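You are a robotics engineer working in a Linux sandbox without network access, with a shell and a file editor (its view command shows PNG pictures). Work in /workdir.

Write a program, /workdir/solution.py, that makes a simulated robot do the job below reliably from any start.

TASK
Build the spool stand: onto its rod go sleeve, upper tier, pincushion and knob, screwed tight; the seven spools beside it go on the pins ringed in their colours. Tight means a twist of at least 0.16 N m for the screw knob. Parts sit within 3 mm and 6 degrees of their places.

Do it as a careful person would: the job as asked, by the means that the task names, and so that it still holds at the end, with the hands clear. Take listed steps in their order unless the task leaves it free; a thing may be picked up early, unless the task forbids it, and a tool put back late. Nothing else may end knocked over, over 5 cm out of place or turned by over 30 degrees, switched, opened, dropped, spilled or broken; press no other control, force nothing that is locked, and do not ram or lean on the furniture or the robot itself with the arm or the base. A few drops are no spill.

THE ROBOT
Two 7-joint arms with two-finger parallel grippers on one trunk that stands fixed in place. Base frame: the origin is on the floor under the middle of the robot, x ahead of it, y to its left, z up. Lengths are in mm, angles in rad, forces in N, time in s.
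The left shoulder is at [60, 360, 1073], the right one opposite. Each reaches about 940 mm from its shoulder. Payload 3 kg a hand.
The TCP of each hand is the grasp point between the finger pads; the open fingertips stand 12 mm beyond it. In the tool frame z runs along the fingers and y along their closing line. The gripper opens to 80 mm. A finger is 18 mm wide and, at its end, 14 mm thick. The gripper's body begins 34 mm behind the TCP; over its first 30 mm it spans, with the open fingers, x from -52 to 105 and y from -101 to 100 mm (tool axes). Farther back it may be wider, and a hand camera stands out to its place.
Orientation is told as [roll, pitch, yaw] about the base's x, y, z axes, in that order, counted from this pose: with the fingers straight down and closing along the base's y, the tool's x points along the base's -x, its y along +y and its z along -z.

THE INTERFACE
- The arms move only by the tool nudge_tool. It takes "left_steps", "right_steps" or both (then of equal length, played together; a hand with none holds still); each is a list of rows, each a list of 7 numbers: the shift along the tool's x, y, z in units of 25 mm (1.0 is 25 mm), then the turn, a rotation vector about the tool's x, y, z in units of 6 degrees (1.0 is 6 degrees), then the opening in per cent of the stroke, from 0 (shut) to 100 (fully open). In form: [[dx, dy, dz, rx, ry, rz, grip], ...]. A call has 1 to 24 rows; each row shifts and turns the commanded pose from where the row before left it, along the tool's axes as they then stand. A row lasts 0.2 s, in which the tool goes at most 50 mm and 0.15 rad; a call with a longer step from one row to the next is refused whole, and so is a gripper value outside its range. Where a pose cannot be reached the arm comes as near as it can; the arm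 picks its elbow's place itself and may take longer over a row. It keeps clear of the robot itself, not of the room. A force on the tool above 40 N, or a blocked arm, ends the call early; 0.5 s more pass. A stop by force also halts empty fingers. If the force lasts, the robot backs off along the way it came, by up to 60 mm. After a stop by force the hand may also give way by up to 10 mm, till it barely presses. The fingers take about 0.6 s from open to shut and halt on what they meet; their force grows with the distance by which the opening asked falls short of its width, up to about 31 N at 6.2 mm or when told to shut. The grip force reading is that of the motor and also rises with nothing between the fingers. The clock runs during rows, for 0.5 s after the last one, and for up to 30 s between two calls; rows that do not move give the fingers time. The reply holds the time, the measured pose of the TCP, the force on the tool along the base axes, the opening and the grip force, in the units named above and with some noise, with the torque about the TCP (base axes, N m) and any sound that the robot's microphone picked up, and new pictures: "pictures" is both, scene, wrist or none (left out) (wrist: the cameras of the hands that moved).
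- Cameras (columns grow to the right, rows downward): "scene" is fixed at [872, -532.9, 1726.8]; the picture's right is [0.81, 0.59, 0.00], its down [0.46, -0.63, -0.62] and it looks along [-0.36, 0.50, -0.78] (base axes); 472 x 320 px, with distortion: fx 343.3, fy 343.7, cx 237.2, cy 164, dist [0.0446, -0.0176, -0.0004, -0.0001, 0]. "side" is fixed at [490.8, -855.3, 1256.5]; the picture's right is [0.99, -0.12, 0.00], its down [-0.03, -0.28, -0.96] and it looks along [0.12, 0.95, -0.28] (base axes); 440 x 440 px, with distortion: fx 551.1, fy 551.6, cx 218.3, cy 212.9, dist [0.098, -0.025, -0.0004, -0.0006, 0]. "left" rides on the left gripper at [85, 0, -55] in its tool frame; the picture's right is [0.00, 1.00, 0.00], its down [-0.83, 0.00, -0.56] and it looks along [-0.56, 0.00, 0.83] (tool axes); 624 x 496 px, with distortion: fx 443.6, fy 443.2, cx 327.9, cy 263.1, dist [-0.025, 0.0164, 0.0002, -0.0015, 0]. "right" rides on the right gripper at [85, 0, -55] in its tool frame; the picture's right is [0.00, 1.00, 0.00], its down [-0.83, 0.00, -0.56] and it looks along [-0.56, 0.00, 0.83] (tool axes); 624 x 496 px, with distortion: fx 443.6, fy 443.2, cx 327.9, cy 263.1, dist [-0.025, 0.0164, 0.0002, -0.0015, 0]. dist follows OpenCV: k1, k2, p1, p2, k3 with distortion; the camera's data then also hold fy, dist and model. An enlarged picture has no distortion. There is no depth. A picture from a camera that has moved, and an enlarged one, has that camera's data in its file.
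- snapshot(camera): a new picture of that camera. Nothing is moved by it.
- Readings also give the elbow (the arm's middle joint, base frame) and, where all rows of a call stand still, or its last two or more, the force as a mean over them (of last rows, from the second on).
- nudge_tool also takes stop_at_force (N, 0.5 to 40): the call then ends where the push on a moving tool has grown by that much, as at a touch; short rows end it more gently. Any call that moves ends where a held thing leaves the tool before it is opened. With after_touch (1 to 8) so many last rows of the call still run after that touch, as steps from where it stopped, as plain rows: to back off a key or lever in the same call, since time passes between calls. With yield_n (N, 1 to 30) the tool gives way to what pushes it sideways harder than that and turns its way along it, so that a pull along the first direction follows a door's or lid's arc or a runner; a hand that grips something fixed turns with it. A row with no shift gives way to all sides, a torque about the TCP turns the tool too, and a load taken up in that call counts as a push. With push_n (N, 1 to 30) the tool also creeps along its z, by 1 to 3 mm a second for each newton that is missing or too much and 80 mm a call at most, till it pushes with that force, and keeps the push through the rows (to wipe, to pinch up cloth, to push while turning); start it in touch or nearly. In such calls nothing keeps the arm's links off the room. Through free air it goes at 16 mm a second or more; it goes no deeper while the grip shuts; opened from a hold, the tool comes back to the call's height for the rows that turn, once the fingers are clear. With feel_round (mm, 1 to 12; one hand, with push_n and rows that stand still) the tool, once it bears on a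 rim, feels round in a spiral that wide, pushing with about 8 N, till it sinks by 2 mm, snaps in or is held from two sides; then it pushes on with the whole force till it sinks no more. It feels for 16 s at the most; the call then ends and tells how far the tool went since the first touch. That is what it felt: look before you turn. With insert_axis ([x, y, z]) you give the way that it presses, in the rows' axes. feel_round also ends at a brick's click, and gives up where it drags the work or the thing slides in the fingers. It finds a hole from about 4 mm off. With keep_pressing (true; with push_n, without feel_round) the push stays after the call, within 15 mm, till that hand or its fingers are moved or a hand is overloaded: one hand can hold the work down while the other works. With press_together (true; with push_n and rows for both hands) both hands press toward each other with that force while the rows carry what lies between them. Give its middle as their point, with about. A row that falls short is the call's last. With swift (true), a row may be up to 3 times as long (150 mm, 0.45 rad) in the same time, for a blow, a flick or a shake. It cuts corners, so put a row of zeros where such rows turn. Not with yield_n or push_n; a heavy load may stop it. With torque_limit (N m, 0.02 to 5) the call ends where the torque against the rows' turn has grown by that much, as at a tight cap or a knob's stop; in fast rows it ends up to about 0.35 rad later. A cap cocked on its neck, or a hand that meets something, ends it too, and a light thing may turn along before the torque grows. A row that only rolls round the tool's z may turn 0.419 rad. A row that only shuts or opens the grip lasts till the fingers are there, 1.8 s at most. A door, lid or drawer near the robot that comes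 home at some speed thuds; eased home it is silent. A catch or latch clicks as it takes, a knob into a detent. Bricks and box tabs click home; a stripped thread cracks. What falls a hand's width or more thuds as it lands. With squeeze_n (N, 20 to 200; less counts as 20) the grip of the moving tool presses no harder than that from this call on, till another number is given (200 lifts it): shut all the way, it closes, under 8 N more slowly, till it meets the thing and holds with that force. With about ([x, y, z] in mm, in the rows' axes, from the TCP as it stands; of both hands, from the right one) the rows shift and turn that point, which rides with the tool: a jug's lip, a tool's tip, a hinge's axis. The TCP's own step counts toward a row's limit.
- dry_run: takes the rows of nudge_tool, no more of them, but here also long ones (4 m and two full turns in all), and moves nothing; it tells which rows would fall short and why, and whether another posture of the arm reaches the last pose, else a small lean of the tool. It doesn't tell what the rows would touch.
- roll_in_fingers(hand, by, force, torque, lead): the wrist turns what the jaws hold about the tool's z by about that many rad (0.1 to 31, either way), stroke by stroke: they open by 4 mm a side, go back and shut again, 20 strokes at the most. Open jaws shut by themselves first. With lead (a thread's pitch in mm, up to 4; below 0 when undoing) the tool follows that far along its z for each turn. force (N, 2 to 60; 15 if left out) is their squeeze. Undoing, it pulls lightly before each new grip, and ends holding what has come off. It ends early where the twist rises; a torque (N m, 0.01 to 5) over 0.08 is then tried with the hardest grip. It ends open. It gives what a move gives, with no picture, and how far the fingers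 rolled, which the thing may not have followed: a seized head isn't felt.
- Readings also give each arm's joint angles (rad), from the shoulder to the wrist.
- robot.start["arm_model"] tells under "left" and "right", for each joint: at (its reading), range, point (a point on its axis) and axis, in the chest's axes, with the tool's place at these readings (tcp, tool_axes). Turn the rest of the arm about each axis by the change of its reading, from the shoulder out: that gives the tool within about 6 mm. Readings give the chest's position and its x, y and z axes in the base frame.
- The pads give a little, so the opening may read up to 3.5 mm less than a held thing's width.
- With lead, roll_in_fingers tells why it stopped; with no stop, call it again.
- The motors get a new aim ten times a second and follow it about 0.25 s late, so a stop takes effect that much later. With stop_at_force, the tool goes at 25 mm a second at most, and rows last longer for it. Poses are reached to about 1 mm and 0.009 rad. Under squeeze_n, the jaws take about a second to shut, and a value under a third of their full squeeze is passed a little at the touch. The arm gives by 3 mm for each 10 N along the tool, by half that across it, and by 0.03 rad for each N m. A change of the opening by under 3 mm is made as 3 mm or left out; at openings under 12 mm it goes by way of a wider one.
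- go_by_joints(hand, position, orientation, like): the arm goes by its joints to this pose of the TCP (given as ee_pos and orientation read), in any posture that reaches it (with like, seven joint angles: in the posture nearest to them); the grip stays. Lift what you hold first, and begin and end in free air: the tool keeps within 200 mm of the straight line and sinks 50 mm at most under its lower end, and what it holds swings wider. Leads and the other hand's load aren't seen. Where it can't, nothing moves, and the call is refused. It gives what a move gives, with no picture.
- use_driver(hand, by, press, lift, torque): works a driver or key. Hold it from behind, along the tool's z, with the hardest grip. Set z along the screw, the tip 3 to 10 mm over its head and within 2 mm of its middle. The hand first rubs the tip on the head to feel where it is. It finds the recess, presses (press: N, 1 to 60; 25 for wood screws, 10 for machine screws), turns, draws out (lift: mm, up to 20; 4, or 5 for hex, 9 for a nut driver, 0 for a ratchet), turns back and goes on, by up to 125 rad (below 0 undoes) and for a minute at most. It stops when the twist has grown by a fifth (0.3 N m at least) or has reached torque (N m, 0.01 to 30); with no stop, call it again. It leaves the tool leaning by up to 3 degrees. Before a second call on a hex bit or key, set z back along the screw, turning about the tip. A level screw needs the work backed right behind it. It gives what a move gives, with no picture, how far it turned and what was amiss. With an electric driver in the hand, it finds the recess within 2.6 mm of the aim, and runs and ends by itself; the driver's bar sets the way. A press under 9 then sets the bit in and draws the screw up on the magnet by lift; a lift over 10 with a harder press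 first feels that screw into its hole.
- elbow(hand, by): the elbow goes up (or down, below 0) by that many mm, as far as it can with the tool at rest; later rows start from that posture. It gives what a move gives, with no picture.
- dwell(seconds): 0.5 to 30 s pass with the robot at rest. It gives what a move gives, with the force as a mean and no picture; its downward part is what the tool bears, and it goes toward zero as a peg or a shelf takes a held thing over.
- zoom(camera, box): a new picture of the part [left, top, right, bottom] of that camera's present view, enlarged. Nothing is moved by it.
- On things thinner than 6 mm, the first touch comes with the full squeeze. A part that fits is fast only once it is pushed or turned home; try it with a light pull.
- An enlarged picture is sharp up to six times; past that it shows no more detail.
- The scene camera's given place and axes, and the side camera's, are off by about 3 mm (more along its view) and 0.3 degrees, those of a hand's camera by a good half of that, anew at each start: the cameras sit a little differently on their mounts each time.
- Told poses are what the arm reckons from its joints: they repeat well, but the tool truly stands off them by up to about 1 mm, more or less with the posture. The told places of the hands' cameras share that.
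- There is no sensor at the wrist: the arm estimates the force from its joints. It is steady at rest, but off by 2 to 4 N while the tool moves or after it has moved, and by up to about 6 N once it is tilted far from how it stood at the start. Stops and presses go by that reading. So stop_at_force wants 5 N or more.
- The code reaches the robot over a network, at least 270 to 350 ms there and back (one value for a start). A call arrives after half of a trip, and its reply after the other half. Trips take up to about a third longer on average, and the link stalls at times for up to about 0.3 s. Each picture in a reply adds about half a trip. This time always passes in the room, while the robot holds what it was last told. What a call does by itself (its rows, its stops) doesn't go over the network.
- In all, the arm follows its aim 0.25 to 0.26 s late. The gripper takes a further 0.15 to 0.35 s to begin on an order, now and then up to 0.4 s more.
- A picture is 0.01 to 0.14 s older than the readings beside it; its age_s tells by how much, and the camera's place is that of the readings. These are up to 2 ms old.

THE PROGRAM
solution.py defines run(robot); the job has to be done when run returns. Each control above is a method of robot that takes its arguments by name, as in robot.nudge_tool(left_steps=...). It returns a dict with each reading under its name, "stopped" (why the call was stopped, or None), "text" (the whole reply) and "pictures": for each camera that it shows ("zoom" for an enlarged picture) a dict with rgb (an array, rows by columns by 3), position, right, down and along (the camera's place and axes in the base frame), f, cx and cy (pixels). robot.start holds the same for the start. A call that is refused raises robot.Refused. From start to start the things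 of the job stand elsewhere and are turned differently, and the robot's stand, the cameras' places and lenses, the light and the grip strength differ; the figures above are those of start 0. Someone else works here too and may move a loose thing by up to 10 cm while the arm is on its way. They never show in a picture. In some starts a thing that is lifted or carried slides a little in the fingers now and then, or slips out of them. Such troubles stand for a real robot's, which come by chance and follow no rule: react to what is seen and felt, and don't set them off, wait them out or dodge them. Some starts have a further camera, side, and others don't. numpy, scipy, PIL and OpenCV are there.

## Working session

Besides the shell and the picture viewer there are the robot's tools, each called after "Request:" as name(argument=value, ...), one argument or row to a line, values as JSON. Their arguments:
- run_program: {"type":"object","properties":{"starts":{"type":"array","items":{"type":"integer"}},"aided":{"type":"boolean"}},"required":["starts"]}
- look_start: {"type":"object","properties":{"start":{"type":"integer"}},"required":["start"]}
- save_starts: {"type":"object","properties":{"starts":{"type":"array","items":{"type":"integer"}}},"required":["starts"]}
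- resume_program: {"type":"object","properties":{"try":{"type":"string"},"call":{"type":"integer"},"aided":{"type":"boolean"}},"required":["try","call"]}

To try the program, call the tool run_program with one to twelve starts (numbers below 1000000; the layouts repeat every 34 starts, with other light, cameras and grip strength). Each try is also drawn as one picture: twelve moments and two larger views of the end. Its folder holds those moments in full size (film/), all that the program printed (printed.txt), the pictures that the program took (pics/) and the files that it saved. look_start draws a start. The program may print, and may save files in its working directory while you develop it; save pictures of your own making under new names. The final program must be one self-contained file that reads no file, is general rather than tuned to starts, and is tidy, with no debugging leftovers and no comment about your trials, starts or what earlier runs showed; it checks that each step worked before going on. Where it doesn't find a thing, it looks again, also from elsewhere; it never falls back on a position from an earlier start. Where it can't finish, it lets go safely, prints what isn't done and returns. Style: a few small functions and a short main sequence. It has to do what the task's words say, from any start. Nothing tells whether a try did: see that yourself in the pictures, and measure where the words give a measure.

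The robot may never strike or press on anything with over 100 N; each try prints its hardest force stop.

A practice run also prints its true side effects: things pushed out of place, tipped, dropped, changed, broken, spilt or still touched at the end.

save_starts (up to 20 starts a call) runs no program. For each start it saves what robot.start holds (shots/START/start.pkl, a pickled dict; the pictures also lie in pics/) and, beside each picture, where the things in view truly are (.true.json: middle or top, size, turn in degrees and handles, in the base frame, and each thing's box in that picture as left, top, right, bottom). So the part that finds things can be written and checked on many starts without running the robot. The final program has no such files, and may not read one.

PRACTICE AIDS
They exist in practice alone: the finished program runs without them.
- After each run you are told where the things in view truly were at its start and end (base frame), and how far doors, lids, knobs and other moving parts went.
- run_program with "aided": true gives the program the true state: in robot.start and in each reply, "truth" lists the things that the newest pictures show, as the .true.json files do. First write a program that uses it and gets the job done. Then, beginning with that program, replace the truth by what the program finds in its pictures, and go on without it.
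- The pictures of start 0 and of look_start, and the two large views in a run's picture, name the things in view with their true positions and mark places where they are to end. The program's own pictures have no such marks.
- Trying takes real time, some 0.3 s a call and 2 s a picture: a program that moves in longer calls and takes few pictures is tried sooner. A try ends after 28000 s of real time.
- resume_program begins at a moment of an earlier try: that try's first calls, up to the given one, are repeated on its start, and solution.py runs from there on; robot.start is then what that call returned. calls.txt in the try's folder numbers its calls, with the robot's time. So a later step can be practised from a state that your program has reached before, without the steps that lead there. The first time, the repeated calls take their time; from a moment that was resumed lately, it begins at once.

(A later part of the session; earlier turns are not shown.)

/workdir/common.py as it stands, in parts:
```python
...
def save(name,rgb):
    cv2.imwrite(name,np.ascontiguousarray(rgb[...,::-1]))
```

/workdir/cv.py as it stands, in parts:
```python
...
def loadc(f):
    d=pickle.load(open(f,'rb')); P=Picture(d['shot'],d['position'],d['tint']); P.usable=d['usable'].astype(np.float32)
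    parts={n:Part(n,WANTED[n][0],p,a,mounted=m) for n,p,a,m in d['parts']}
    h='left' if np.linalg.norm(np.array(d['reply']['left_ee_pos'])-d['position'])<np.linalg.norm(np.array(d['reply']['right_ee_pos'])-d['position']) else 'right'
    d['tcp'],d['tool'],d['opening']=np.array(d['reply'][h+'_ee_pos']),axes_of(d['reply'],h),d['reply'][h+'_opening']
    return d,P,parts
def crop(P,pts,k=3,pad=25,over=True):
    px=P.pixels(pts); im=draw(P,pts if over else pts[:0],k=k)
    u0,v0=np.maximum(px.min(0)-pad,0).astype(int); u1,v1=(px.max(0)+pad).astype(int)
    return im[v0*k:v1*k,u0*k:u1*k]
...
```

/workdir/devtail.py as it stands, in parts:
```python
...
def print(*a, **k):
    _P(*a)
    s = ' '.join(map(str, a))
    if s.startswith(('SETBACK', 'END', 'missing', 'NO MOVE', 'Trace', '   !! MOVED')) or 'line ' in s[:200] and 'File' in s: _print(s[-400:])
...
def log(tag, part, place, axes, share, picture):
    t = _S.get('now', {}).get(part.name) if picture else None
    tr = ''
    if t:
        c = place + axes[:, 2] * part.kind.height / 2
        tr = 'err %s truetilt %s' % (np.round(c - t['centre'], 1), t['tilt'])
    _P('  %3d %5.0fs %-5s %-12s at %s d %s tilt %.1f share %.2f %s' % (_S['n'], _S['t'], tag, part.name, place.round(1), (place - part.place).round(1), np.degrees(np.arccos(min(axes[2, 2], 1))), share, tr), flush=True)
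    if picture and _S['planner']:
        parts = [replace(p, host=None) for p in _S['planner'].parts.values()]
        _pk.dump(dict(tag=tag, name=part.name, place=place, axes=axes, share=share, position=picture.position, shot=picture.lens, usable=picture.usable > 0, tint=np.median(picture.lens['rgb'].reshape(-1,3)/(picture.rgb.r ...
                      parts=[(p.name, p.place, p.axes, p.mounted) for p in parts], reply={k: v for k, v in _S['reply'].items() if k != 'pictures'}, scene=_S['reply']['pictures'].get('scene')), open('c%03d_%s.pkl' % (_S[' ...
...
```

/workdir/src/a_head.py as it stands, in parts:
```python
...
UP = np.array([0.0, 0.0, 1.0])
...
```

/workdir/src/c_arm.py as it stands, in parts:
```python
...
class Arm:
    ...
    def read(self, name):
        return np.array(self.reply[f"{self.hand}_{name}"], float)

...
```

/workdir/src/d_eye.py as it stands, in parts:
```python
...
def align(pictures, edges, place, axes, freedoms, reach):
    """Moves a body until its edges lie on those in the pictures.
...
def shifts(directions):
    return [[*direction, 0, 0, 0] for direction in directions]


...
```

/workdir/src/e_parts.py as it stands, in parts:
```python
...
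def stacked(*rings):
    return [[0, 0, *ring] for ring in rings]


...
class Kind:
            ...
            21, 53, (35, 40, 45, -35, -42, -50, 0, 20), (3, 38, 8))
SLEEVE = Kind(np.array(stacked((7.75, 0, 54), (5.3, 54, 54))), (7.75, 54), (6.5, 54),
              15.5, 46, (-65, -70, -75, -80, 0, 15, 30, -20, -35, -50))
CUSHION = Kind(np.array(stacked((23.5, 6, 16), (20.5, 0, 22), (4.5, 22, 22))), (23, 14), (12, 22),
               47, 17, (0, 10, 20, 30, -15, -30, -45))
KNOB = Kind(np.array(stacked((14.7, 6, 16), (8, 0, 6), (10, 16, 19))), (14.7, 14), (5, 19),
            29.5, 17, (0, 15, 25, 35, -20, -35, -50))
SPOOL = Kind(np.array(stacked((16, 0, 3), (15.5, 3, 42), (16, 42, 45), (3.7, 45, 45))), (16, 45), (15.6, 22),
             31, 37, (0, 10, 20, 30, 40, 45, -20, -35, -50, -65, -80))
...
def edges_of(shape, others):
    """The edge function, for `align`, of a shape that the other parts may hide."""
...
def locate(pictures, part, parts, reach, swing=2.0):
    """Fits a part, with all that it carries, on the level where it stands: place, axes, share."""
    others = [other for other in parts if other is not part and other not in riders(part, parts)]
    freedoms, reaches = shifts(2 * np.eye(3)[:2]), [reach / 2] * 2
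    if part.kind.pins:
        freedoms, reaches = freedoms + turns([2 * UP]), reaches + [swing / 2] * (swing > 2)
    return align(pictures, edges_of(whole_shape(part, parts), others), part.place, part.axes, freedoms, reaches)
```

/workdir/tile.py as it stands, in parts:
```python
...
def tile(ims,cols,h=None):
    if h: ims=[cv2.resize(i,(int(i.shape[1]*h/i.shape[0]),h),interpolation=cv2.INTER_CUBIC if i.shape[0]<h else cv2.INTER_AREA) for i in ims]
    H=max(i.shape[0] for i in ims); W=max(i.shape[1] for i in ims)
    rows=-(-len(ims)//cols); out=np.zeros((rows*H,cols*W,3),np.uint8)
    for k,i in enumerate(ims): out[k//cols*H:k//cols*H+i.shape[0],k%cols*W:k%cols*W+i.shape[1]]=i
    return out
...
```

```bash
cd /workdir && ls -la --time-style=full-iso runs | head -50; ls -la --time-style=full-iso runs/013_start8 | head -20; cat runs/013_start8/log.txt | cut -c1-210
```

```text
total 140
drwxr-xr-x 35 agent agent 4096 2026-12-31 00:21:33.349998322 +0000 .
drwxr-xr-x  8 agent agent 4096 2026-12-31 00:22:34.726000910 +0000 ..
drwxr-xr-x  4 agent agent 4096 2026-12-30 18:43:38.625143168 +0000 003_start0
drwxr-xr-x  4 agent agent 4096 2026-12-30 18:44:43.869145920 +0000 004_start0
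drwxr-xr-x  4 agent agent 4096 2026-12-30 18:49:02.953156847 +0000 005_start0
drwxr-xr-x  4 agent agent 4096 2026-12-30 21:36:03.905579514 +0000 006_start0
drwxr-xr-x  4 agent agent 4096 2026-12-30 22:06:05.813655516 +0000 007_start0
drwxr-xr-x  4 agent agent 4096 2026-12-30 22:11:52.453670137 +0000 008_start8
drwxr-xr-x  4 agent agent 4096 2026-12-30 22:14:39.761677193 +0000 009_start0
drwxr-xr-x  4 agent agent 4096 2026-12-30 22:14:54.189677802 +0000 009_start16
drwxr-xr-x  4 agent agent 4096 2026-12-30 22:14:41.813677280 +0000 009_start20
drwxr-xr-x  4 agent agent 4096 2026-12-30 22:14:55.265677847 +0000 009_start21
drwxr-xr-x  4 agent agent 4096 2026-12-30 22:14:41.233677255 +0000 009_start30
drwxr-xr-x  4 agent agent 4096 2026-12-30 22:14:41.853677282 +0000 009_start9
drwxr-xr-x  4 agent agent 4096 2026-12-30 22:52:22.709772641 +0000 010_start0
drwxr-xr-x  4 agent agent 4096 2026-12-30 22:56:58.537784275 +0000 010_start14
drwxr-xr-x  4 agent agent 4096 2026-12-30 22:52:45.197773589 +0000 010_start16
drwxr-xr-x  4 agent agent 4096 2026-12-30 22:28:44.713712832 +0000 010_start2
drwxr-xr-x  4 agent agent 4096 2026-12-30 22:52:34.277773129 +0000 010_start20
drwxr-xr-x  4 agent agent 4096 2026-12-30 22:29:11.477713961 +0000 010_start21
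drwxr-xr-x  4 agent agent 4096 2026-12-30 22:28:44.357712817 +0000 010_start24
drwxr-xr-x  4 agent agent 4096 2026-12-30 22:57:08.769784706 +0000 010_start29
drwxr-xr-x  4 agent agent 4096 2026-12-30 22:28:55.969713307 +0000 010_start30
drwxr-xr-x  4 agent agent 4096 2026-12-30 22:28:58.529713415 +0000 010_start31
drwxr-xr-x  4 agent agent 4096 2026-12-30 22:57:19.997785180 +0000 010_start7
drwxr-xr-x  4 agent agent 4096 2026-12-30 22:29:11.369713956 +0000 010_start9
drwxr-xr-x  4 agent agent 4096 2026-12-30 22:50:56.709769013 +0000 011_start36
drwxr-xr-x  4 agent agent 4096 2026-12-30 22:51:11.501769637 +0000 011_start43
drwxr-xr-x  4 agent agent 4096 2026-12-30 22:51:28.393770350 +0000 011_start55
drwxr-xr-x  4 agent agent 4096 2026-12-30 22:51:42.349770938 +0000 011_start58
drwxr-xr-x  4 agent agent 4096 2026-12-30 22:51:57.913771595 +0000 011_start64
drwxr-xr-x  4 agent agent 4096 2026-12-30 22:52:12.257772200 +0000 011_start65
drwxr-xr-x  4 agent agent 4096 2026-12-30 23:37:16.673886268 +0000 012_start8
drwxr-xr-x  4 agent agent 4096 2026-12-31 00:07:33.033962879 +0000 013_start8
drwxr-xr-x  4 agent agent 4096 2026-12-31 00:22:20.722000320 +0000 014_start8
total 171352
drwxr-xr-x  4 agent agent     4096 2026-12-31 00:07:33.033962879 +0000 .
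drwxr-xr-x 35 agent agent     4096 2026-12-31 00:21:33.349998322 +0000 ..
-rw-r--r--  1 agent agent   457458 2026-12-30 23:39:39.748140933 +0000 c033_rest.pkl
-rw-r--r--  1 agent agent  1699254 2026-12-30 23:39:45.741584400 +0000 c036_sight.pkl
-rw-r--r--  1 agent agent  1699256 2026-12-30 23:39:52.539130632 +0000 c041_load.pkl
-rw-r--r--  1 agent agent  1699454 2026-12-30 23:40:00.154843019 +0000 c044_load.pkl
-rw-r--r--  1 agent agent  1699455 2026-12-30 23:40:00.183841620 +0000 c044_sight.pkl
-rw-r--r--  1 agent agent  1699405 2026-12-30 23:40:05.131253279 +0000 c047_load.pkl
-rw-r--r--  1 agent agent  1699404 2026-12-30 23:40:20.291114012 +0000 c053_sight.pkl
-rw-r--r--  1 agent agent   457458 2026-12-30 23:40:27.129955263 +0000 c057_rest.pkl
-rw-r--r--  1 agent agent  1699436 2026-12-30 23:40:31.108071399 +0000 c059_sight.pkl
-rw-r--r--  1 agent agent  1699435 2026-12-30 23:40:38.051115675 +0000 c064_load.pkl
-rw-r--r--  1 agent agent  1699400 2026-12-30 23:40:46.433808291 +0000 c067_load.pkl
-rw-r--r--  1 agent agent  1699401 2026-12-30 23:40:46.459918569 +0000 c067_sight.pkl
-rw-r--r--  1 agent agent  1699408 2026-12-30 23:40:57.854435799 +0000 c073_sight.pkl
-rw-r--r--  1 agent agent   457458 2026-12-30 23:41:03.502657349 +0000 c076_rest.pkl
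-rw-r--r--  1 agent agent  1699358 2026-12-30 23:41:09.059504434 +0000 c079_sight.pkl
-rw-r--r--  1 agent agent  1699352 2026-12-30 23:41:16.153575458 +0000 c084_load.pkl
-rw-r--r--  1 agent agent  1699356 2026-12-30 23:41:23.119060200 +0000 c088_load.pkl
scene 12 253 base [644. -47.] tier [ 746. -224.] pinc [ 590. -168.] oran [596.  55.] red  [606. 105.] yell [652. 185.] blue [665.  58.] purp [718.  76.] gree [718. 250.] whit [801. 143.] knob [ 631. -313.] slee
MOVE call 32 sleeve seat right take [ 722. -348.  956. -105.  -70.] leave [644. -53. 980. -90. -70.] cost 10
   36    90s sight sleeve       at [ 723.3 -341.6  910. ] d [-0.   0.4  0. ] tilt 0.0 share 0.80 err [ 0.3 -0.6  0. ] truetilt 0
   41    99s load  sleeve       at [ 723.1 -341.4  964.4] d [-0.4 -0.1 -0.8] tilt 0.5 share 0.82 err [ 0.1 -0.2 -0.6] truetilt 0
   44   106s load  sleeve       at [ 712.8  -97.  1052.4] d [ 0.   0.2 -0.5] tilt 0.6 share 0.80 err [-0.1  0.3 -1.6] truetilt 0
   44   106s sight base         at [643.3 -47.2 910. ] d [-0.3  0.   0. ] tilt 0.0 share 0.75 err [ 0.3 -0.2  0. ] truetilt 0
   47   110s load  sleeve       at [ 642.9  -46.9 1092.3] d [ 0.   0.1 -0.1] tilt 0.6 share 0.88 err [-0.   0.3 -1.7] truetilt 0
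   48   111s over  sleeve       at [ 642.6  -47.8 1086.5] d [0. 0. 0.] tilt 0.3 share 0.00 
   50   120s down  sleeve       at [643.1 -46.9 932.5] d [0. 0. 0.] tilt 0.2 share -1.55 
   53   124s sight sleeve       at [642.9 -47.1 934. ] d [-0.4  0.1  0. ] tilt 0.0 share 0.79 err [-0.1 -0.1  0. ] truetilt 0
MOVE call 56 red spool seat right take [606. 105. 947.  52.  10.] leave [678. -79. 971.  90.  10.] cost 2
   59   140s sight red spool    at [605.4 105.  910. ] d [-0.6 -0.4  0. ] tilt 0.0 share 0.74 err [0.4 0.  0.5] truetilt 0
   64   149s load  red spool    at [605.8 105.3 962.9] d [ 0.6  0.6 -1.7] tilt 1.9 share 0.61 err [ 1.2  0.9 -1.6] truetilt 0
   67   157s load  red spool    at [677.8 -77.6 974.7] d [-0.1  0.6 -0.1] tilt 1.9 share 0.59 err [-0.3  2.2 -1.9] truetilt 0
   67   157s sight base         at [643.3 -46.9 910. ] d [0.1 0.3 0. ] tilt 0.0 share 0.67 err [0.3 0.1 0. ] truetilt 0
   68   158s over  red spool    at [678.  -79.1 969.7] d [0. 0. 0.] tilt 0.1 share 0.00 
   70   163s down  red spool    at [677.9 -78.2 932.8] d [0. 0. 0.] tilt 0.1 share -1.16 
   73   168s sight red spool    at [677.8 -79.  934. ] d [-0.1 -0.3  0. ] tilt 0.0 share 0.60 err [-0.2 -1.   0.5] truetilt 0
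MOVE call 75 blue spool seat left take [ 665.   58.  947. -120.   10.] leave [675. -12. 971. -82.  10.] cost 2
   79   184s sight blue spool   at [664.8  57.9 910. ] d [-0.4 -0.3  0. ] tilt 0.0 share 0.76 err [-0.2 -0.1  0.5] truetilt 0
   84   193s load  blue spool   at [662.7  58.3 964.2] d [-0.  -0.3 -0.5] tilt 0.7 share 0.70 err [-0.4 -0.9 -0.3] truetilt 0
   !! MOVED dog biscuit [921.0, 44.0, 919.0] -> [921.0, 14.0, 919.0] tilt 0 call 88
   88   199s load  blue spool   at [674.  -12.8 975.8] d [ 0.  -1.  -0.5] tilt 0.6 share 0.56 err [-0.1 -2.  -0.7] truetilt 0
   88   199s sight base         at [643.4 -47.  910. ] d [ 0.1 -0.1  0. ] tilt 0.0 share 0.66 err [ 0.4 -0.   0. ] truetilt 0
   89   200s over  blue spool   at [673.4 -11.7 969.3] d [0. 0. 0.] tilt 0.2 share 0.00 
   91   204s down  blue spool   at [674.8 -12.2 960.2] d [0. 0. 0.] tilt 0.1 share 26.18 
SETBACK the blue spool does not go onto its seat
scene 12 242 base [644. -47.] red  [678. -79.] slee [643. -47.] tier [ 746. -224.] pinc [ 590. -168.] oran [595.  55.] yell [652. 185.] blue [664.  60.] purp [718.  77.] gree [718. 250.] whit [801. 143.] knob [
MOVE call 129 blue spool seat left take [ 664.   60.  947. -120.   10.] leave [675. -12. 971. -82.  10.] cost 2
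   !! MOVED dog biscuit [921.0, 14.0, 919.0] -> [921.0, 44.0, 919.0] tilt 0 call 133
  133   307s sight blue spool   at [663.6  60.  910. ] d [-0.4 -0.1  0. ] tilt 0.0 share 0.77 err [-0.4 -0.   0.5] truetilt 0
  138   316s load  blue spool   at [663.   59.7 965.1] d [-0.3 -0.4 -0.4] tilt 1.8 share 0.72 err [-0.4 -0.9 -0.4] truetilt 1
   !! MOVED dog biscuit [921.0, 44.0, 919.0] -> [921.0, 14.0, 919.0] tilt 0 call 142
  142   322s load  blue spool   at [674.9 -13.  975.8] d [ 0.  -0.1 -0.2] tilt 1.7 share 0.60 err [-0.2 -1.7 -0.7] truetilt 1
  142   322s sight base         at [643.1 -47.1 910. ] d [-0.4 -0.   0. ] tilt 0.0 share 0.63 err [ 0.1 -0.1 -0. ] truetilt 0
  143   323s over  blue spool   at [674.8 -12.1 969.6] d [0. 0. 0.] tilt 0.4 share 0.00 
  144   326s down  blue spool   at [674.9 -12.7 933.2] d [0. 0. 0.] tilt 0.5 share -0.75 
  147   331s sight blue spool   at [674.8 -12.4 934. ] d [-0.2  0.3  0. ] tilt 0.0 share 0.71 err [-0.2 -0.4  0.5] truetilt 0
MOVE call 149 white spool seat left take [801. 143. 947.   0.  10.] leave [611. -82. 971.   0.  10.] cost 1
  152   344s sight white spool  at [800.1 142.6 910. ] d [-0.7 -0.2  0. ] tilt 0.0 share 0.77 err [ 0.1 -0.4  0.5] truetilt 0
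  157   353s load  white spool  at [800.  142.1 965.6] d [ 0.  -0.   0.8] tilt 0.9 share 0.61 err [-0.4  0.1  0.1] truetilt 0
  160   362s load  white spool  at [612. -82. 976.] d [ 0.7 -0.1 -1.4] tilt 0.7 share 0.64 err [ 1.3 -0.  -0.5] truetilt 0
  160   362s sight base         at [643.2 -47.2 910. ] d [ 0.1 -0.   0. ] tilt 0.0 share 0.68 err [ 0.2 -0.2 -0. ] truetilt 0
  161   363s over  white spool  at [610.7 -82.5 969.3] d [0. 0. 0.] tilt 0.2 share 0.00 
  163   368s down  white spool  at [611.1 -82.  933.7] d [0. 0. 0.] tilt 0.2 share -0.35 
  166   372s sight white spool  at [610.9 -81.8 934. ] d [-0.4 -0.1  0. ] tilt 0.0 share 0.74 err [-0.1  0.2  0.5] truetilt 0
MOVE call 168 yellow spool seat left take [652. 185. 947. -15.  30.] leave [609. -15. 971. -15.  30.] cost 2
  171   385s sight yellow spool at [651.2 184.7 910. ] d [-0.5 -0.4  0. ] tilt 0.0 share 0.69 err [ 0.2 -0.3  0.5] truetilt 0
  176   394s load  yellow spool at [651.3 184.7 965.2] d [ 0.   0.  -0.1] tilt 0.6 share 0.73 err [ 0.5 -0.3 -0.3] truetilt 0
  179   399s load  yellow spool at [608.5 -14.6 977.5] d [-0.2  0.  -0. ] tilt 0.8 share 0.82 err [ 0.8 -0.7 -0. ] truetilt 0
  179   399s sight base         at [643.4 -47.2 910. ] d [ 0.1 -0.   0. ] tilt 0.0 share 0.69 err [ 0.4 -0.2  0. ] truetilt 0
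  180   401s over  yellow spool at [608.9 -14.8 970.5] d [0. 0. 0.] tilt 0.3 share 0.00 
  182   406s down  yellow spool at [608.9 -15.1 934. ] d [0. 0. 0.] tilt 0.4 share -0.02 
  185   410s sight yellow spool at [609.4 -14.8 934. ] d [0.5 0.4 0. ] tilt 0.0 share 0.65 err [0.4 0.2 0.5] truetilt 0
MOVE call 187 tier seat right take [ 742. -229.  963.   52.   45.] leave [ 637.  -47. 1041.    0.   45.] cost 4
   !! MOVED thread reel [870.0, -380.0, 936.0] -> [915.0, -380.0, 936.0] tilt 0 call 190
  190   423s sight tier         at [ 745.7 -223.2  910. ] d [0.1 0.7 0. ] tilt 0.0 share 0.61 err [ 0.7 -0.2  0. ] truetilt 0
   !! stopped 194 stopped in row 5 (right hand): the held thing left the tool; the commanded pose is now the measured one
SETBACK the right arm was held up on its way
   !! MOVED thread reel [915.0, -380.0, 936.0] -> [870.0, -380.0, 936.0] tilt 0 call 221
scene 12 242 base [644. -47.] red  [678. -79.] slee [643. -47.] yell [609. -15.] blue [675. -12.] whit [611. -82.] tier [ 746. -224.] pinc [ 590. -167.] oran [596.  55.] purp [718.  77.] gree [718. 250.] knob [
MOVE call 230 tier seat right take [ 743. -229.  963.   52.   45.] leave [ 638.  -47. 1041.    0.   45.] cost 4
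   !! MOVED thread reel [870.0, -380.0, 936.0] -> [915.0, -380.0, 936.0] tilt 0 call 233
  233   532s sight tier         at [ 746.6 -223.9  910. ] d [0.1 0.4 0. ] tilt 0.0 share 0.59 err [0.6 0.1 0. ] truetilt 0
   !! MOVED thread reel [915.0, -380.0, 936.0] -> [870.0, -380.0, 936.0] tilt 0 call 238
   !! MOVED thread reel [870.0, -380.0, 936.0] -> [915.0, -380.0, 936.0] tilt 0 call 238
  238   541s load  tier         at [ 747.1 -223.7  964.9] d [ 0.7  0.3 -0. ] tilt 0.2 share 0.58 err [ 1.1  0.3 -0.1] truetilt 0
  241   549s load  tier         at [ 594.3   22.1 1054.4] d [0.  0.2 0. ] tilt 0.2 share 0.55 err [1.4 0.1 0.4] truetilt 0
  241   549s sight base         at [643.7 -47.1 910. ] d [ 0.2 -0.1  0. ] tilt 0.0 share 0.64 err [ 0.7 -0.1 -0. ] truetilt 0
  244   554s load  tier         at [ 643.8  -47.8 1093.9] d [ 0.  0. -0.] tilt 0.2 share 0.56 err [ 0.9  0.2 -0.1] truetilt 0
  245   555s over  tier         at [ 642.8  -48.2 1087.5] d [0. 0. 0.] tilt 0.2 share 0.00 
  247   563s down  tier         at [643.5 -47.4 988.2] d [0. 0. 0.] tilt 0.2 share 0.18 
  250   567s sight tier         at [642.8 -47.4 988. ] d [-0.9 -0.2  0. ] tilt 0.0 share 0.57 err [-0.2 -0.4 -0. ] truetilt 0
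MOVE call 252 green spool seat left take [718. 250. 947. -52.   0.] leave [ 660.  -81. 1033.  -60.    0.] cost 1
   !! MOVED dog biscuit [921.0, 14.0, 919.0] -> [921.0, 44.0, 919.0] tilt 0 call 255
  255   579s sight green spool  at [717.5 250.4 910. ] d [-0.5 -0.1  0. ] tilt 0.0 share 0.78 err [0.5 0.4 0.5] truetilt 0
  260   588s load  green spool  at [718.8 249.3 963.3] d [ 0.8 -0.9 -1.6] tilt 1.4 share 0.69 err [ 1.2 -1.1 -2.2] truetilt 0
  264   597s load  green spool  at [ 661.3  -82.  1036.7] d [-0.1 -0.1 -0.2] tilt 1.4 share 0.64 err [ 0.6 -1.5 -1.8] truetilt 0
  264   597s sight tier         at [642.5 -47.2 988. ] d [-0.3  0.2  0. ] tilt 0.0 share 0.60 err [-0.5 -0.2 -0. ] truetilt 0
  265   598s over  green spool  at [ 660.1  -80.4 1032.6] d [0. 0. 0.] tilt 0.3 share 0.00 
  266   602s down  green spool  at [661.  -81.1 994.3] d [0. 0. 0.] tilt 0.3 share -1.68 
  269   605s sight green spool  at [660.7 -80.2 996. ] d [0.8 0.8 0. ] tilt 0.0 share 0.85 err [-0.3 -0.2  0.5] truetilt 0
MOVE call 271 orange spool seat left take [596.  55. 947. -75.  30.] leave [ 663.  -15. 1033. -105.   30.] cost 3
  274   620s sight orange spool at [595.1  54.9 910. ] d [-0.4  0.2  0. ] tilt 0.0 share 0.74 err [ 0.1 -0.1  0.5] truetilt 0
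  279   629s load  orange spool at [596.5  54.2 965.1] d [ 0.3 -0.5 -0.1] tilt 0.2 share 0.73 err [ 0.5  0.1 -0.4] truetilt 0
  282   634s load  orange spool at [ 663.7  -15.3 1039.3] d [-0.1 -0.   0.1] tilt 0.2 share 0.75 err [-0.3 -0.4 -0.2] truetilt 0
  282   634s sight tier         at [642.6 -46.9 988. ] d [0.1 0.2 0. ] tilt 0.0 share 0.66 err [-0.4  0.1 -0. ] truetilt 0
  283   636s over  orange spool at [ 663.6  -14.7 1032.2] d [0. 0. 0.] tilt 0.2 share 0.00 
  284   639s down  orange spool at [663.7 -15.4 995.7] d [0. 0. 0.] tilt 0.1 share -0.34 
  287   643s sight orange spool at [663.7 -14.9 996. ] d [ 0.7 -0.   0. ] tilt 0.0 share 0.70 err [0.7 0.1 0.5] truetilt 0
MOVE call 289 purple spool seat left take [ 718.   77.  947. -165.    0.] leave [ 605.  -45. 1033. -180.    0.] cost 2
  293   660s sight purple spool at [717.6  76.3 910. ] d [-0.4 -0.3  0. ] tilt 0.0 share 0.76 err [0.6 0.3 0.5] truetilt 0
  298   669s load  purple spool at [717.   76.7 962.8] d [-1.2 -0.6 -2. ] tilt 1.7 share 0.66 err [-1.6 -0.5 -2.7] truetilt 0
  300   674s load  purple spool at [ 603.1  -45.1 1036.4] d [ 0.   0.2 -0.2] tilt 1.7 share 0.62 err [-1.6 -0.  -2.1] truetilt 0
  300   674s sight tier         at [642.3 -47.1 988. ] d [-0.2 -0.2  0. ] tilt 0.0 share 0.53 err [-0.7 -0.1 -0. ] truetilt 0
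  301   676s over  purple spool at [ 603.3  -44.6 1033. ] d [0. 0. 0.] tilt 0.5 share 0.00 
  302   679s down  purple spool at [604.4 -44.7 994.6] d [0. 0. 0.] tilt 0.4 share -1.36 
  305   683s sight purple spool at [605.2 -44.7 996. ] d [0.8 0.5 0. ] tilt 0.0 share 0.72 err [0.2 0.3 0.5] truetilt 0
MOVE call 308 pincushion seat right take [ 590. -167.  927.   30.    0.] leave [ 644.  -47. 1065.   15.    0.] cost 1
   !! MOVED thread reel [915.0, -380.0, 936.0] -> [870.0, -380.0, 936.0] tilt 0 call 311
  311   698s sight pincushion   at [ 588.6 -168.3  910. ] d [-1.4 -0.8  0. ] tilt 0.0 share 0.63 err [-1.4 -1.3  0. ] truetilt 0
  316   707s load  pincushion   at [ 588.5 -168.9  967.1] d [-0.3 -0.4  1.7] tilt 3.4 share 0.41 err [-2.1 -1.2  2. ] truetilt 0
  319   714s load  pincushion   at [ 643.1  -47.5 1096. ] d [-0.1 -0.  -0.1] tilt 3.2 share 0.41 err [-2.5 -0.7  2. ] truetilt 0
  319   714s sight base         at [643.4 -47.6 910. ] d [-0.3 -0.4  0. ] tilt 0.0 share 0.60 err [ 0.4 -0.6 -0. ] truetilt 0
  320   715s over  pincushion   at [ 643.5  -47.2 1087.3] d [0. 0. 0.] tilt 0.1 share 0.00 
  322   719s down  pincushion   at [ 642.9  -47.5 1083.1] d [0. 0. 0.] tilt 0.1 share 35.05 
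   !! stopped 323 stopped in row 2 (right hand): it sank and bears again, or is held from two sides; the commanded pose is now the measured one
time_s: 724.6
left_ee_pos: [467.0, 360.0, 1277.1]
left_orientation: [-0.002, -0.002, -0.004]
left_contact_force: [-2.5, 1.1, 0.2]
left_mean force: [-2.55, 1.15, 0.18]
left_ft_torque: [-0.08, -0.32, -0.04]
left_opening: 40.0
left_grip_force: 0.1
left_joint angles: [-0.024, -0.45, 0.017, 2.002, 0.01, 1.59, -0.012]
left_elbow: [-3.0, 356.9, 1393.2]
right_ee_pos: [642.0, -48.0, 1065.3]
right_orientation: [0.002, 0.044, 0.265]
right_contact_force: [1.0, 1.0, 2.1]
right_mean force: [-1.36, -0.35, 4.83]
right_ft_torque: [0.19, 0.16, -0.03]
right_opening: 46.1
right_grip_force: 26.0
right_joint angles
  324   726s felt  pincushion   at [ 640.7  -48.4 1050.3] d [0. 0. 0.] tilt 0.3 share 2.35 
  327   730s sight pincushion   at [ 641.5  -48.2 1048. ] d [-1.9 -0.6  0. ] tilt 0.0 share 0.60 err [-1.5 -1.2  0. ] truetilt 0
MOVE call 329 knob seat right take [ 631. -313.  927.    0.    0.] leave [ 643.  -48. 1087.    0.    0.] cost 8
  332   741s sight knob         at [ 630.5 -312.9  910. ] d [-0.7  0.3  0. ] tilt 0.0 share 0.53 err [-0.5  0.1  0.5] truetilt 0
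  337   749s load  knob         at [ 630.1 -313.   965.2] d [-0.5  0.   0. ] tilt 3.5 share 0.42 err [-0.3 -0.  -0.3] truetilt 0
  340   757s load  knob         at [ 638.   -48.3 1097.1] d [-5.   0.   2.8] tilt 9.1 share 0.35 err [-4.5 -0.3  2.4] truetilt 0
  340   757s sight base         at [643.4 -47.7 910. ] d [ 0.  -0.2  0. ] tilt 0.0 share 0.59 err [ 0.4 -0.7 -0. ] truetilt 0
  341   759s over  knob         at [ 642.5  -47.7 1087.2] d [0. 0. 0.] tilt 0.3 share 0.00 
  343   762s down  knob         at [ 642.5  -48.  1085.2] d [0. 0. 0.] tilt 0.2 share 15.19 
   !! stopped 344 stopped in row 2 (right hand): it sank and bears again, or is held from two sides; the commanded pose is now the measured one
time_s: 768.9
left_ee_pos: [467.1, 360.0, 1277.0]
left_orientation: [-0.002, -0.002, -0.004]
left_contact_force: [-1.1, 1.7, 1.6]
left_mean force: [-1.06, 1.27, 0.75]
left_ft_torque: [-0.18, 0.0, 0.08]
left_opening: 40.0
left_grip_force: 0.0
left_joint angles: [-0.024, -0.45, 0.017, 2.002, 0.01, 1.59, -0.012]
left_elbow: [-3.1, 357.0, 1392.7]
right_ee_pos: [640.7, -47.1, 1094.6]
right_orientation: [-0.009, -0.157, -0.004]
right_contact_force: [0.7, 0.6, 1.7]
right_mean force: [0.09, -0.08, 8.28]
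right_ft_torque: [0.2, 0.05, -0.04]
right_opening: 29.0
right_grip_force: 25.9
right_joint angles: 
  345   770s felt  knob         at [ 638.3  -47.2 1080. ] d [0. 0. 0.] tilt 0.1 share 9.99 
SETBACK the knob does not go onto its seat
scene 12 237 base [643. -48.] red  [677. -81.] slee [642. -48.] yell [609. -16.] blue [674. -14.] whit [610. -83.] tier [641. -48.] oran [663. -17.] purp [604. -46.] gree [659. -81.] pinc [641. -49.] knob [ 638
MOVE call 383 knob seat right take [ 638. -313.  927.    0.    0.] leave [ 643.  -48. 1087.    0.    0.] cost 8
  386   883s sight knob         at [ 636.9 -313.3  910. ] d [-0.7  0.1  0. ] tilt 0.0 share 0.52 err [-1.1 -0.3  0.5] truetilt 0
  391   892s load  knob         at [ 635.7 -313.5  964.9] d [-0.8 -0.2  0.2] tilt 3.6 share 0.42 err [-0.7 -0.5  0.3] truetilt 0
  394   900s load  knob         at [ 642.5  -48.2 1094. ] d [ 0.1  0.  -0.1] tilt 3.4 share 0.42 err [-1.  -0.2 -0.5] truetilt 0
  394   900s sight base         at [642.5 -48.7 910. ] d [-0.2 -0.3  0. ] tilt 0.0 share 0.47 err [ 0.5 -0.7 -0. ] truetilt 0
  395   901s over  knob         at [ 643.7  -48.1 1086.9] d [0. 0. 0.] tilt 0.1 share 0.00 
  397   905s down  knob         at [ 643.9  -48.2 1082.5] d [0. 0. 0.] tilt 0.1 share 12.54 
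time_s: 922.2
left_ee_pos: [467.0, 360.2, 1276.6]
left_orientation: [-0.004, 0.0, 0.0]
left_contact_force: [-1.9, 0.7, 1.2]
left_mean force: [-2.31, 0.71, 0.92]
left_ft_torque: [-0.13, -0.07, -0.02]
left_opening: 79.9
left_grip_force: 0.0
left_joint angles: [0.01, -0.45, -0.009, 2.0, 0.0, 1.592, 0.003]
left_elbow: [-3.0, 361.0, 1393.0]
right_ee_pos: [636.2, -48.7, 1095.8]
right_orientation: [-0.006, -0.059, 0.017]
right_contact_force: [5.9, 1.7, 7.5]
right_mean force: [0.11, 0.43, 7.84]
right_ft_torque: [0.18, -0.06, 0.11]
right_opening: 28.6
right_grip_force: 25.9
right_joint angles: [0.316, 
  399   924s felt  knob         at [ 636.6  -48.8 1078.8] d [0. 0. 0.] tilt 0.2 share 8.84 
time_s: 986.3
left_ee_pos: [466.9, 360.0, 1276.7]
left_orientation: [-0.004, 0.0, 0.0]
left_contact_force: [-1.2, -0.2, -0.1]
left_mean force: [-1.19, -0.29, 0.06]
left_ft_torque: [0.07, -0.16, -0.14]
left_opening: 79.9
left_grip_force: 0.1
left_joint angles: [0.01, -0.45, -0.009, 2.0, 0.0, 1.592, 0
time_s: 1048.2
left_ee_pos: [466.9, 360.0, 1276.7]
left_orientation: [-0.004, 0.0, 0.0]
left_contact_force: [-2.6, 0.4, 0.1]
left_mean force: [-2.56, 0.54, 0.01]
left_ft_torque: [0.04, -0.2, -0.09]
left_opening: 79.9
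left_grip_force: 0.0
left_joint angles: [0.01, -0.45, -0.009, 2.0, 0.0, 1.592, 0.00
time_s: 1125.4
left_ee_pos: [466.9, 360.1, 1276.7]
left_orientation: [-0.004, 0.0, 0.0]
left_contact_force: [-1.6, 0.5, 1.5]
left_mean force: [-1.49, 0.42, 1.47]
left_ft_torque: [0.03, -0.06, -0.13]
left_opening: 79.9
left_grip_force: 0.0
left_joint angles: [0.01, -0.45, -0.009, 2.0, 0.0, 1.592, 0.0
   !! stopped 403 the twist at the wrist rose to the torque asked for
time_s: 1141.1
left_ee_pos: [466.9, 360.0, 1276.7]
left_orientation: [-0.004, 0.0, 0.0]
left_contact_force: [-1.9, 0.5, 1.4]
left_mean force: [-1.79, 0.39, 1.45]
left_ft_torque: [-0.06, -0.13, -0.09]
left_opening: 79.9
left_grip_force: 0.2
left_joint angles: [0.01, -0.45, -0.009, 2.0, 0.0, 1.592, 0.
   !! MOVED base [642.0, -48.0, 996.0] -> [645.0, -52.0, 996.0] tilt 0 call 406
   !! MOVED sleeve [642.0, -48.0, 961.0] -> [645.0, -52.0, 961.0] tilt 0 call 406
   !! MOVED tier [642.0, -48.0, 1018.0] -> [644.0, -52.0, 1018.0] tilt 0 call 406
   !! MOVED pincushion [642.0, -48.0, 1059.0] -> [644.0, -52.0, 1059.0] tilt 0 call 406
   !! MOVED red spool [677.0, -79.0, 956.0] -> [676.0, -86.0, 956.0] tilt 0 call 406
   !! MOVED blue spool [674.0, -14.0, 956.0] -> [679.0, -20.0, 956.0] tilt 0 call 406
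   !! MOVED yellow spool [608.0, -16.0, 956.0] -> [614.0, -17.0, 956.0] tilt 0 call 406
   !! MOVED green spool [659.0, -82.0, 1018.0] -> [658.0, -87.0, 1018.0] tilt 0 call 406
   !! MOVED orange spool [662.0, -16.0, 1018.0] -> [667.0, -22.0, 1018.0] tilt 0 call 406
  406  1145s sight knob         at [ 645.2  -52.1 1070. ] d [ 2.7 -3.4  0. ] tilt 0.0 share 0.47 err [ 0.2 -0.1 -0.5] truetilt 0
END calls 409 time 1150.0 cpu 114
```

```bash
cd /workdir && cat cv.py load.py dev.py t1.py plan_test.py tile.py
```

```text
exec(open('dev.py').read())
def loadc(f):
    d=pickle.load(open(f,'rb')); P=Picture(d['shot'],d['position'],d['tint']); P.usable=d['usable'].astype(np.float32)
    parts={n:Part(n,WANTED[n][0],p,a,mounted=m) for n,p,a,m in d['parts']}
    h='left' if np.linalg.norm(np.array(d['reply']['left_ee_pos'])-d['position'])<np.linalg.norm(np.array(d['reply']['right_ee_pos'])-d['position']) else 'right'
    d['tcp'],d['tool'],d['opening']=np.array(d['reply'][h+'_ee_pos']),axes_of(d['reply'],h),d['reply'][h+'_opening']
    return d,P,parts
def crop(P,pts,k=3,pad=25,over=True):
    px=P.pixels(pts); im=draw(P,pts if over else pts[:0],k=k)
    u0,v0=np.maximum(px.min(0)-pad,0).astype(int); u1,v1=(px.max(0)+pad).astype(int)
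    return im[v0*k:v1*k,u0*k:u1*k]
if __name__=='__main__':
    ims=[]
    for f in sys.argv[2:]:
        d,P,parts=loadc(glob.glob('runs/%s/c%03d_%s*.pkl'%(sys.argv[1],int(f.rstrip('ls')),'s' if f[-1]=='s' else 'l'))[0])
        p=parts[d['name']]; place,axes=(p.place,p.axes) if d['tag']=='load' else (d['place'],d['axes'])
        pts,_=edges_of(p.kind.shape,[])(P,place,axes); ims.append(crop(P,pts))
    save('v/a.png',tile(ims,3,480))
import glob,pickle,time,sys
for _f in sorted(glob.glob('/workdir/src/*.py')): exec(compile(open(_f).read(),_f,'exec'))
from common import truth,start,save
from tile import tile
def axes_of(r,h): return Rotation.from_euler("xyz", r[h+"_orientation"]).as_matrix() @ POINTING_DOWN
exec(open('load.py').read())
KINDS={'spool stand base':BASE,'upper tier':TIER,'brass sleeve':SLEEVE,'pincushion':CUSHION,'screw knob':KNOB}
def kind_of(n): return KINDS.get(n) or (SPOOL if n.endswith('cotton spool') else None)
def true_parts(T):
    out=[]
    for n,t in T.items():
        k=kind_of(n)
        if k: out.append(Part(n,k,np.array([*t['centre'][:2],t['foot_top_z'][0]],float),upright(t['yaw']+(45 if k is BASE else 90 if k is TIER else 0))))
    return out
def survey(d):
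    st,out=pickle.load(open(d+'/survey.pkl','rb')); s=int(d.split('start')[1])
    C={h:HandCamera() for h in HANDS}; ps=[]
    for h,r,p in out:
        P=C[h].picture(p,np.array(r[h+'_ee_pos']),axes_of(r,h),r[h+'_opening']); P.hand=h; ps.append(P)
    return ps,true_parts(truth(s%34))
def draw(P,pts,im=None,col=(0,255,0),k=2):
    if im is None: im=cv2.resize(P.rgb,None,fx=k,fy=k,interpolation=cv2.INTER_CUBIC).clip(0,255).astype(np.uint8)
    for u,v in P.pixels(pts): cv2.circle(im,(int(round(((u+.5)*k-.5)*4)),int(round(((v+.5)*k-.5)*4))),4,col,-1,cv2.LINE_AA,2)
    return im
exec(open('dev.py').read())
def short(n): return {'spool stand base':'base','upper tier':'tier','brass sleeve':'sleeve','screw knob':'knob'}.get(n,n.replace('cotton ',''))
ims=[]
for d in sys.argv[1:]:
    ps,tr=survey(d); t=time.time(); tr={short(p.name):p for p in tr}
    found={p.name:p for p in find_standing(ps,list(WANTED),[])}; t1=time.time()-t
    err=max(np.linalg.norm(p.place-tr[n].place) for n,p in found.items())
    bad=[]
    if 'base' in found and 'tier' in found and len(found)==12:
        assign_seats(ps,found)
        for i,c in enumerate(('red','blue','yellow','white','green','orange','purple')):
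            h=tr['base' if i<4 else 'tier']; q=h.place+h.axes@pin_places(*h.kind.pins[:2])[i%4]; sp=found[c+' spool']
            if np.linalg.norm((sp.host.place+sp.host.axes@sp.seat-q)[:2])>3.5: bad.append(c)
    posts,spots=map_counter(ps,list(found.values()))
    print(d[-7:],set(WANTED)-set(found),'err %.1f'%err,bad,len(posts),'%.1f %.1f'%(t1,time.time()-t-t1),flush=True)
    pickle.dump((posts,spots),open(d+'/scene.pkl','wb'))
    im=np.zeros((620,1100,3),np.uint8); 
    M=upright(-45) if d[-2:] in('21','55') else np.eye(3)
    def uv(p): q=M@[p[0],p[1],0]; return (int(520-q[1]),int(1080-q[0]))
    for s_ in spots: cv2.circle(im,uv(s_),2,(90,90,90),-1)
    for p in posts[::-1]: cv2.circle(im,uv(p),int(p[2]),tuple(int(x) for x in cv2.applyColorMap(np.uint8([[p[3]-910]]),cv2.COLORMAP_JET)[0,0,::-1]),-1)
    for p in found.values(): cv2.circle(im,uv(p.place),int(p.kind.radius),(255,255,255),2)
    cv2.putText(im,d[-7:],(5,600),0,1.2,(255,255,255),2); ims.append(im)
save('v/a.png',tile(ims,3,330))
exec(open('dev.py').read())
import types,os
def short(n): return {'spool stand base':'base','upper tier':'tier','brass sleeve':'sleeve','screw knob':'knob'}.get(n,n.replace('cotton ',''))
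SC={int(f.split('start')[1].split('/')[0])%34:f for f in sorted(glob.glob('runs/*/scene.pkl'))}
def scene(s):
    T=truth(s); parts={short(p.name):p for p in true_parts(T)}
    for n,p in parts.items(): p.name=n
    level=24
    for n in ('sleeve','tier','pincushion','knob'):
        parts[n].host,parts[n].seat=parts['base'],level*UP; level+=parts[n].kind.height
    for i,c in enumerate(('red','blue','yellow','white','green','orange','purple')):
        h=parts['base' if i<4 else 'tier']; sp=parts[c+' spool']; sp.host=h; sp.seat=pin_places(*h.kind.pins[:2])[i%4]+h.kind.pins[2]*UP
    if s in SC: posts,spots=pickle.load(open(SC[s],'rb'))
    else:
        posts,spots=pickle.load(open(SC[0],'rb')); b=parts['base'].place
        c=[t for n,t in T.items() if 'crank' in n]
        d=np.array(c[0]['centre'][:2])-[825,380] if c else np.array([50*(b[0]>720),np.round((b[1]-30)/50)*50])
        posts[:,:2]+=d; spots[:,:2]+=d
        posts=posts[np.array([room_among(np.array([p.place for p in parts.values()]),q[None]).min()>22 for q in posts])]
    posts[:,2:]-=4
    robot=types.SimpleNamespace(start=start(s))
    return Planner([Arm(robot,h) for h in HANDS],parts,posts,spots)
def apply(P,m):
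    set_pose(m.part,P.parts.values(),m.target.foot,upright(m.leave[3]-m.take[3])@m.part.axes); m.part.mounted=bool(m.target.host); P.base_settled|=m.part.kind is BASE
if __name__=='__main__':
  for s in map(int,sys.argv[1:]):
    P=scene(s); t=time.time(); line=[]
    for i in range(18):
        if not next_part(P.parts): break
        m=P.next_move()
        if not m: line.append('FAIL '+next_part(P.parts).name); break
        line.append('%s%s:%s%d(%.0f)'%('' if m.target.host else '*',m.part.name[:4],m.arm.hand[0].upper(),m.take[4],m.cost))
        apply(P,m)
    print(s,'S' if s in SC else 'g','%.0fs'%(time.time()-t),' '.join(line),flush=True)
import sys, pickle, numpy as np, cv2
from common import save
def load(f):
    if f.endswith('.pkl'):
        r=pickle.load(open(f,'rb')); return list(r['pictures'].values())[-1]['rgb']
    return cv2.imread(f)[...,::-1]
def tile(ims,cols,h=None):
    if h: ims=[cv2.resize(i,(int(i.shape[1]*h/i.shape[0]),h),interpolation=cv2.INTER_CUBIC if i.shape[0]<h else cv2.INTER_AREA) for i in ims]
    H=max(i.shape[0] for i in ims); W=max(i.shape[1] for i in ims)
    rows=-(-len(ims)//cols); out=np.zeros((rows*H,cols*W,3),np.uint8)
    for k,i in enumerate(ims): out[k//cols*H:k//cols*H+i.shape[0],k%cols*W:k%cols*W+i.shape[1]]=i
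    return out
if __name__=='__main__':
    save(sys.argv[1],tile([load(f) for f in sys.argv[4:]],int(sys.argv[2]),int(sys.argv[3])))
```

```bash
cd /workdir && export OMP_NUM_THREADS=1 && ls -la --time-style=full-iso runs/013_start8/c406_sight.pkl && python - <<'E'
import re
s=open('src/e_parts.py').read()
s=s.replace("SLEEVE = Kind(np.array(stacked((7.75, 0, 54), (5.3, 54, 54))), (7.75, 54), (6.5, 54),","SLEEVE = Kind(np.array(stacked((7.85, 0, 54), (5.3, 54, 54))), (7.85, 54), (6.5, 54),")
s=s.replace("CUSHION = Kind(np.array(stacked((23.5, 6, 16), (20.5, 0, 22), (4.5, 22, 22))), (23, 14), (12, 22),","CUSHION = Kind(np.array(stacked((20, 0, 4), (24, 4, 15), (21.3, 15, 20.2), (4.5, 22, 22))), (23, 14), (12, 22),")
s=s.replace("KNOB = Kind(np.array(stacked((14.7, 6, 16), (8, 0, 6), (10, 16, 19))), (14.7, 14), (5, 19),","KNOB = Kind(np.array(stacked((7.9, 0, 6), (14.9, 6, 15), (12, 15, 16), (10, 16, 18))), (14.7, 14), (5, 19),")
s=s.replace("SPOOL = Kind(np.array(stacked((16, 0, 3), (15.5, 3, 42), (16, 42, 45), (3.7, 45, 45))), (16, 45), (15.6, 22),","SPOOL = Kind(np.array(stacked((16, 0, 2.7), (15.4, 2.7, 42.2), (16, 42.2, 45), (3.7, 45, 45))), (16, 45), (15.6, 22),")
open('src/e_parts.py','w').write(s)
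E
cat > t7.py <<'E'
exec(open('cv.py').read().split("if __name__")[0])
def short(n): return {'spool stand base':'base','upper tier':'tier','brass sleeve':'sleeve','screw knob':'knob'}.get(n,n.replace('cotton ',''))
def tr_of(d):
    T=d['reply'].get('truth'); 
    return {short(t['name']):t for t in (T if isinstance(T,list) else T.get('things',[]))}
if __name__=='__main__':
  ims=[]
  for f in sys.argv[2:]:
    d,P,parts=loadc(glob.glob('runs/%s/c%03d_%s*.pkl'%(sys.argv[1],int(f.rstrip('ls')),'s' if f[-1]=='s' else 'l'))[0])
    p=parts[d['name']]; t=tr_of(d)[p.name]; H={KNOB:19.3,SPOOL:45,CUSHION:22}.get(p.kind,p.kind.height)
    side=d['tool'][:,1]
    if d['tag']=='load':
        p.axes=np.eye(3); p.place=np.array(t['centre'])-[0,0,H/2]
        swing=[[*np.cross(np.radians(side),p.place-d['tcp']),*side]]
        fr=shifts([np.cross(side,UP),UP])+swing+shifts([side])
        place,axes,share=align([P],edges_of(p.kind.shape,[]),p.place,p.axes,fr,[4,4,6])
    else: place,axes,share=locate([P],p,list(parts.values()),7)
    print(f,p.name,(place+axes[:,2]*H/2-t['centre']).round(1),'tilt %.1f share %.2f'%(np.degrees(np.arccos(min(1,axes[2,2]))),share))
    pts,_=edges_of(p.kind.shape,[])(P,place,axes); ims.append(crop(P,pts))
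  save('v/a.png',tile(ims,3,430))
E
python t7.py 013_start8 311s 316l 332s 337l 340l 298l
```

```text
-rw-r--r-- 1 agent agent 1699404 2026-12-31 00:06:57.106038542 +0000 runs/013_start8/c406_sight.pkl
311s pincushion [-0.1 -0.6  0. ] tilt 0.0 share 0.57
316l pincushion [0.5 0.3 0.2] tilt 0.3 share 0.47
332s knob [0.2 0.1 0.6] tilt 0.0 share 0.52
337l knob [ 0.6 -0.1 -0.2] tilt 0.5 share 0.41
340l knob [ 0.3 -0.4 -0. ] tilt 0.5 share 0.41
298l purple spool [-1.2 -0.4 -2.2] tilt 1.0 share 0.59
```

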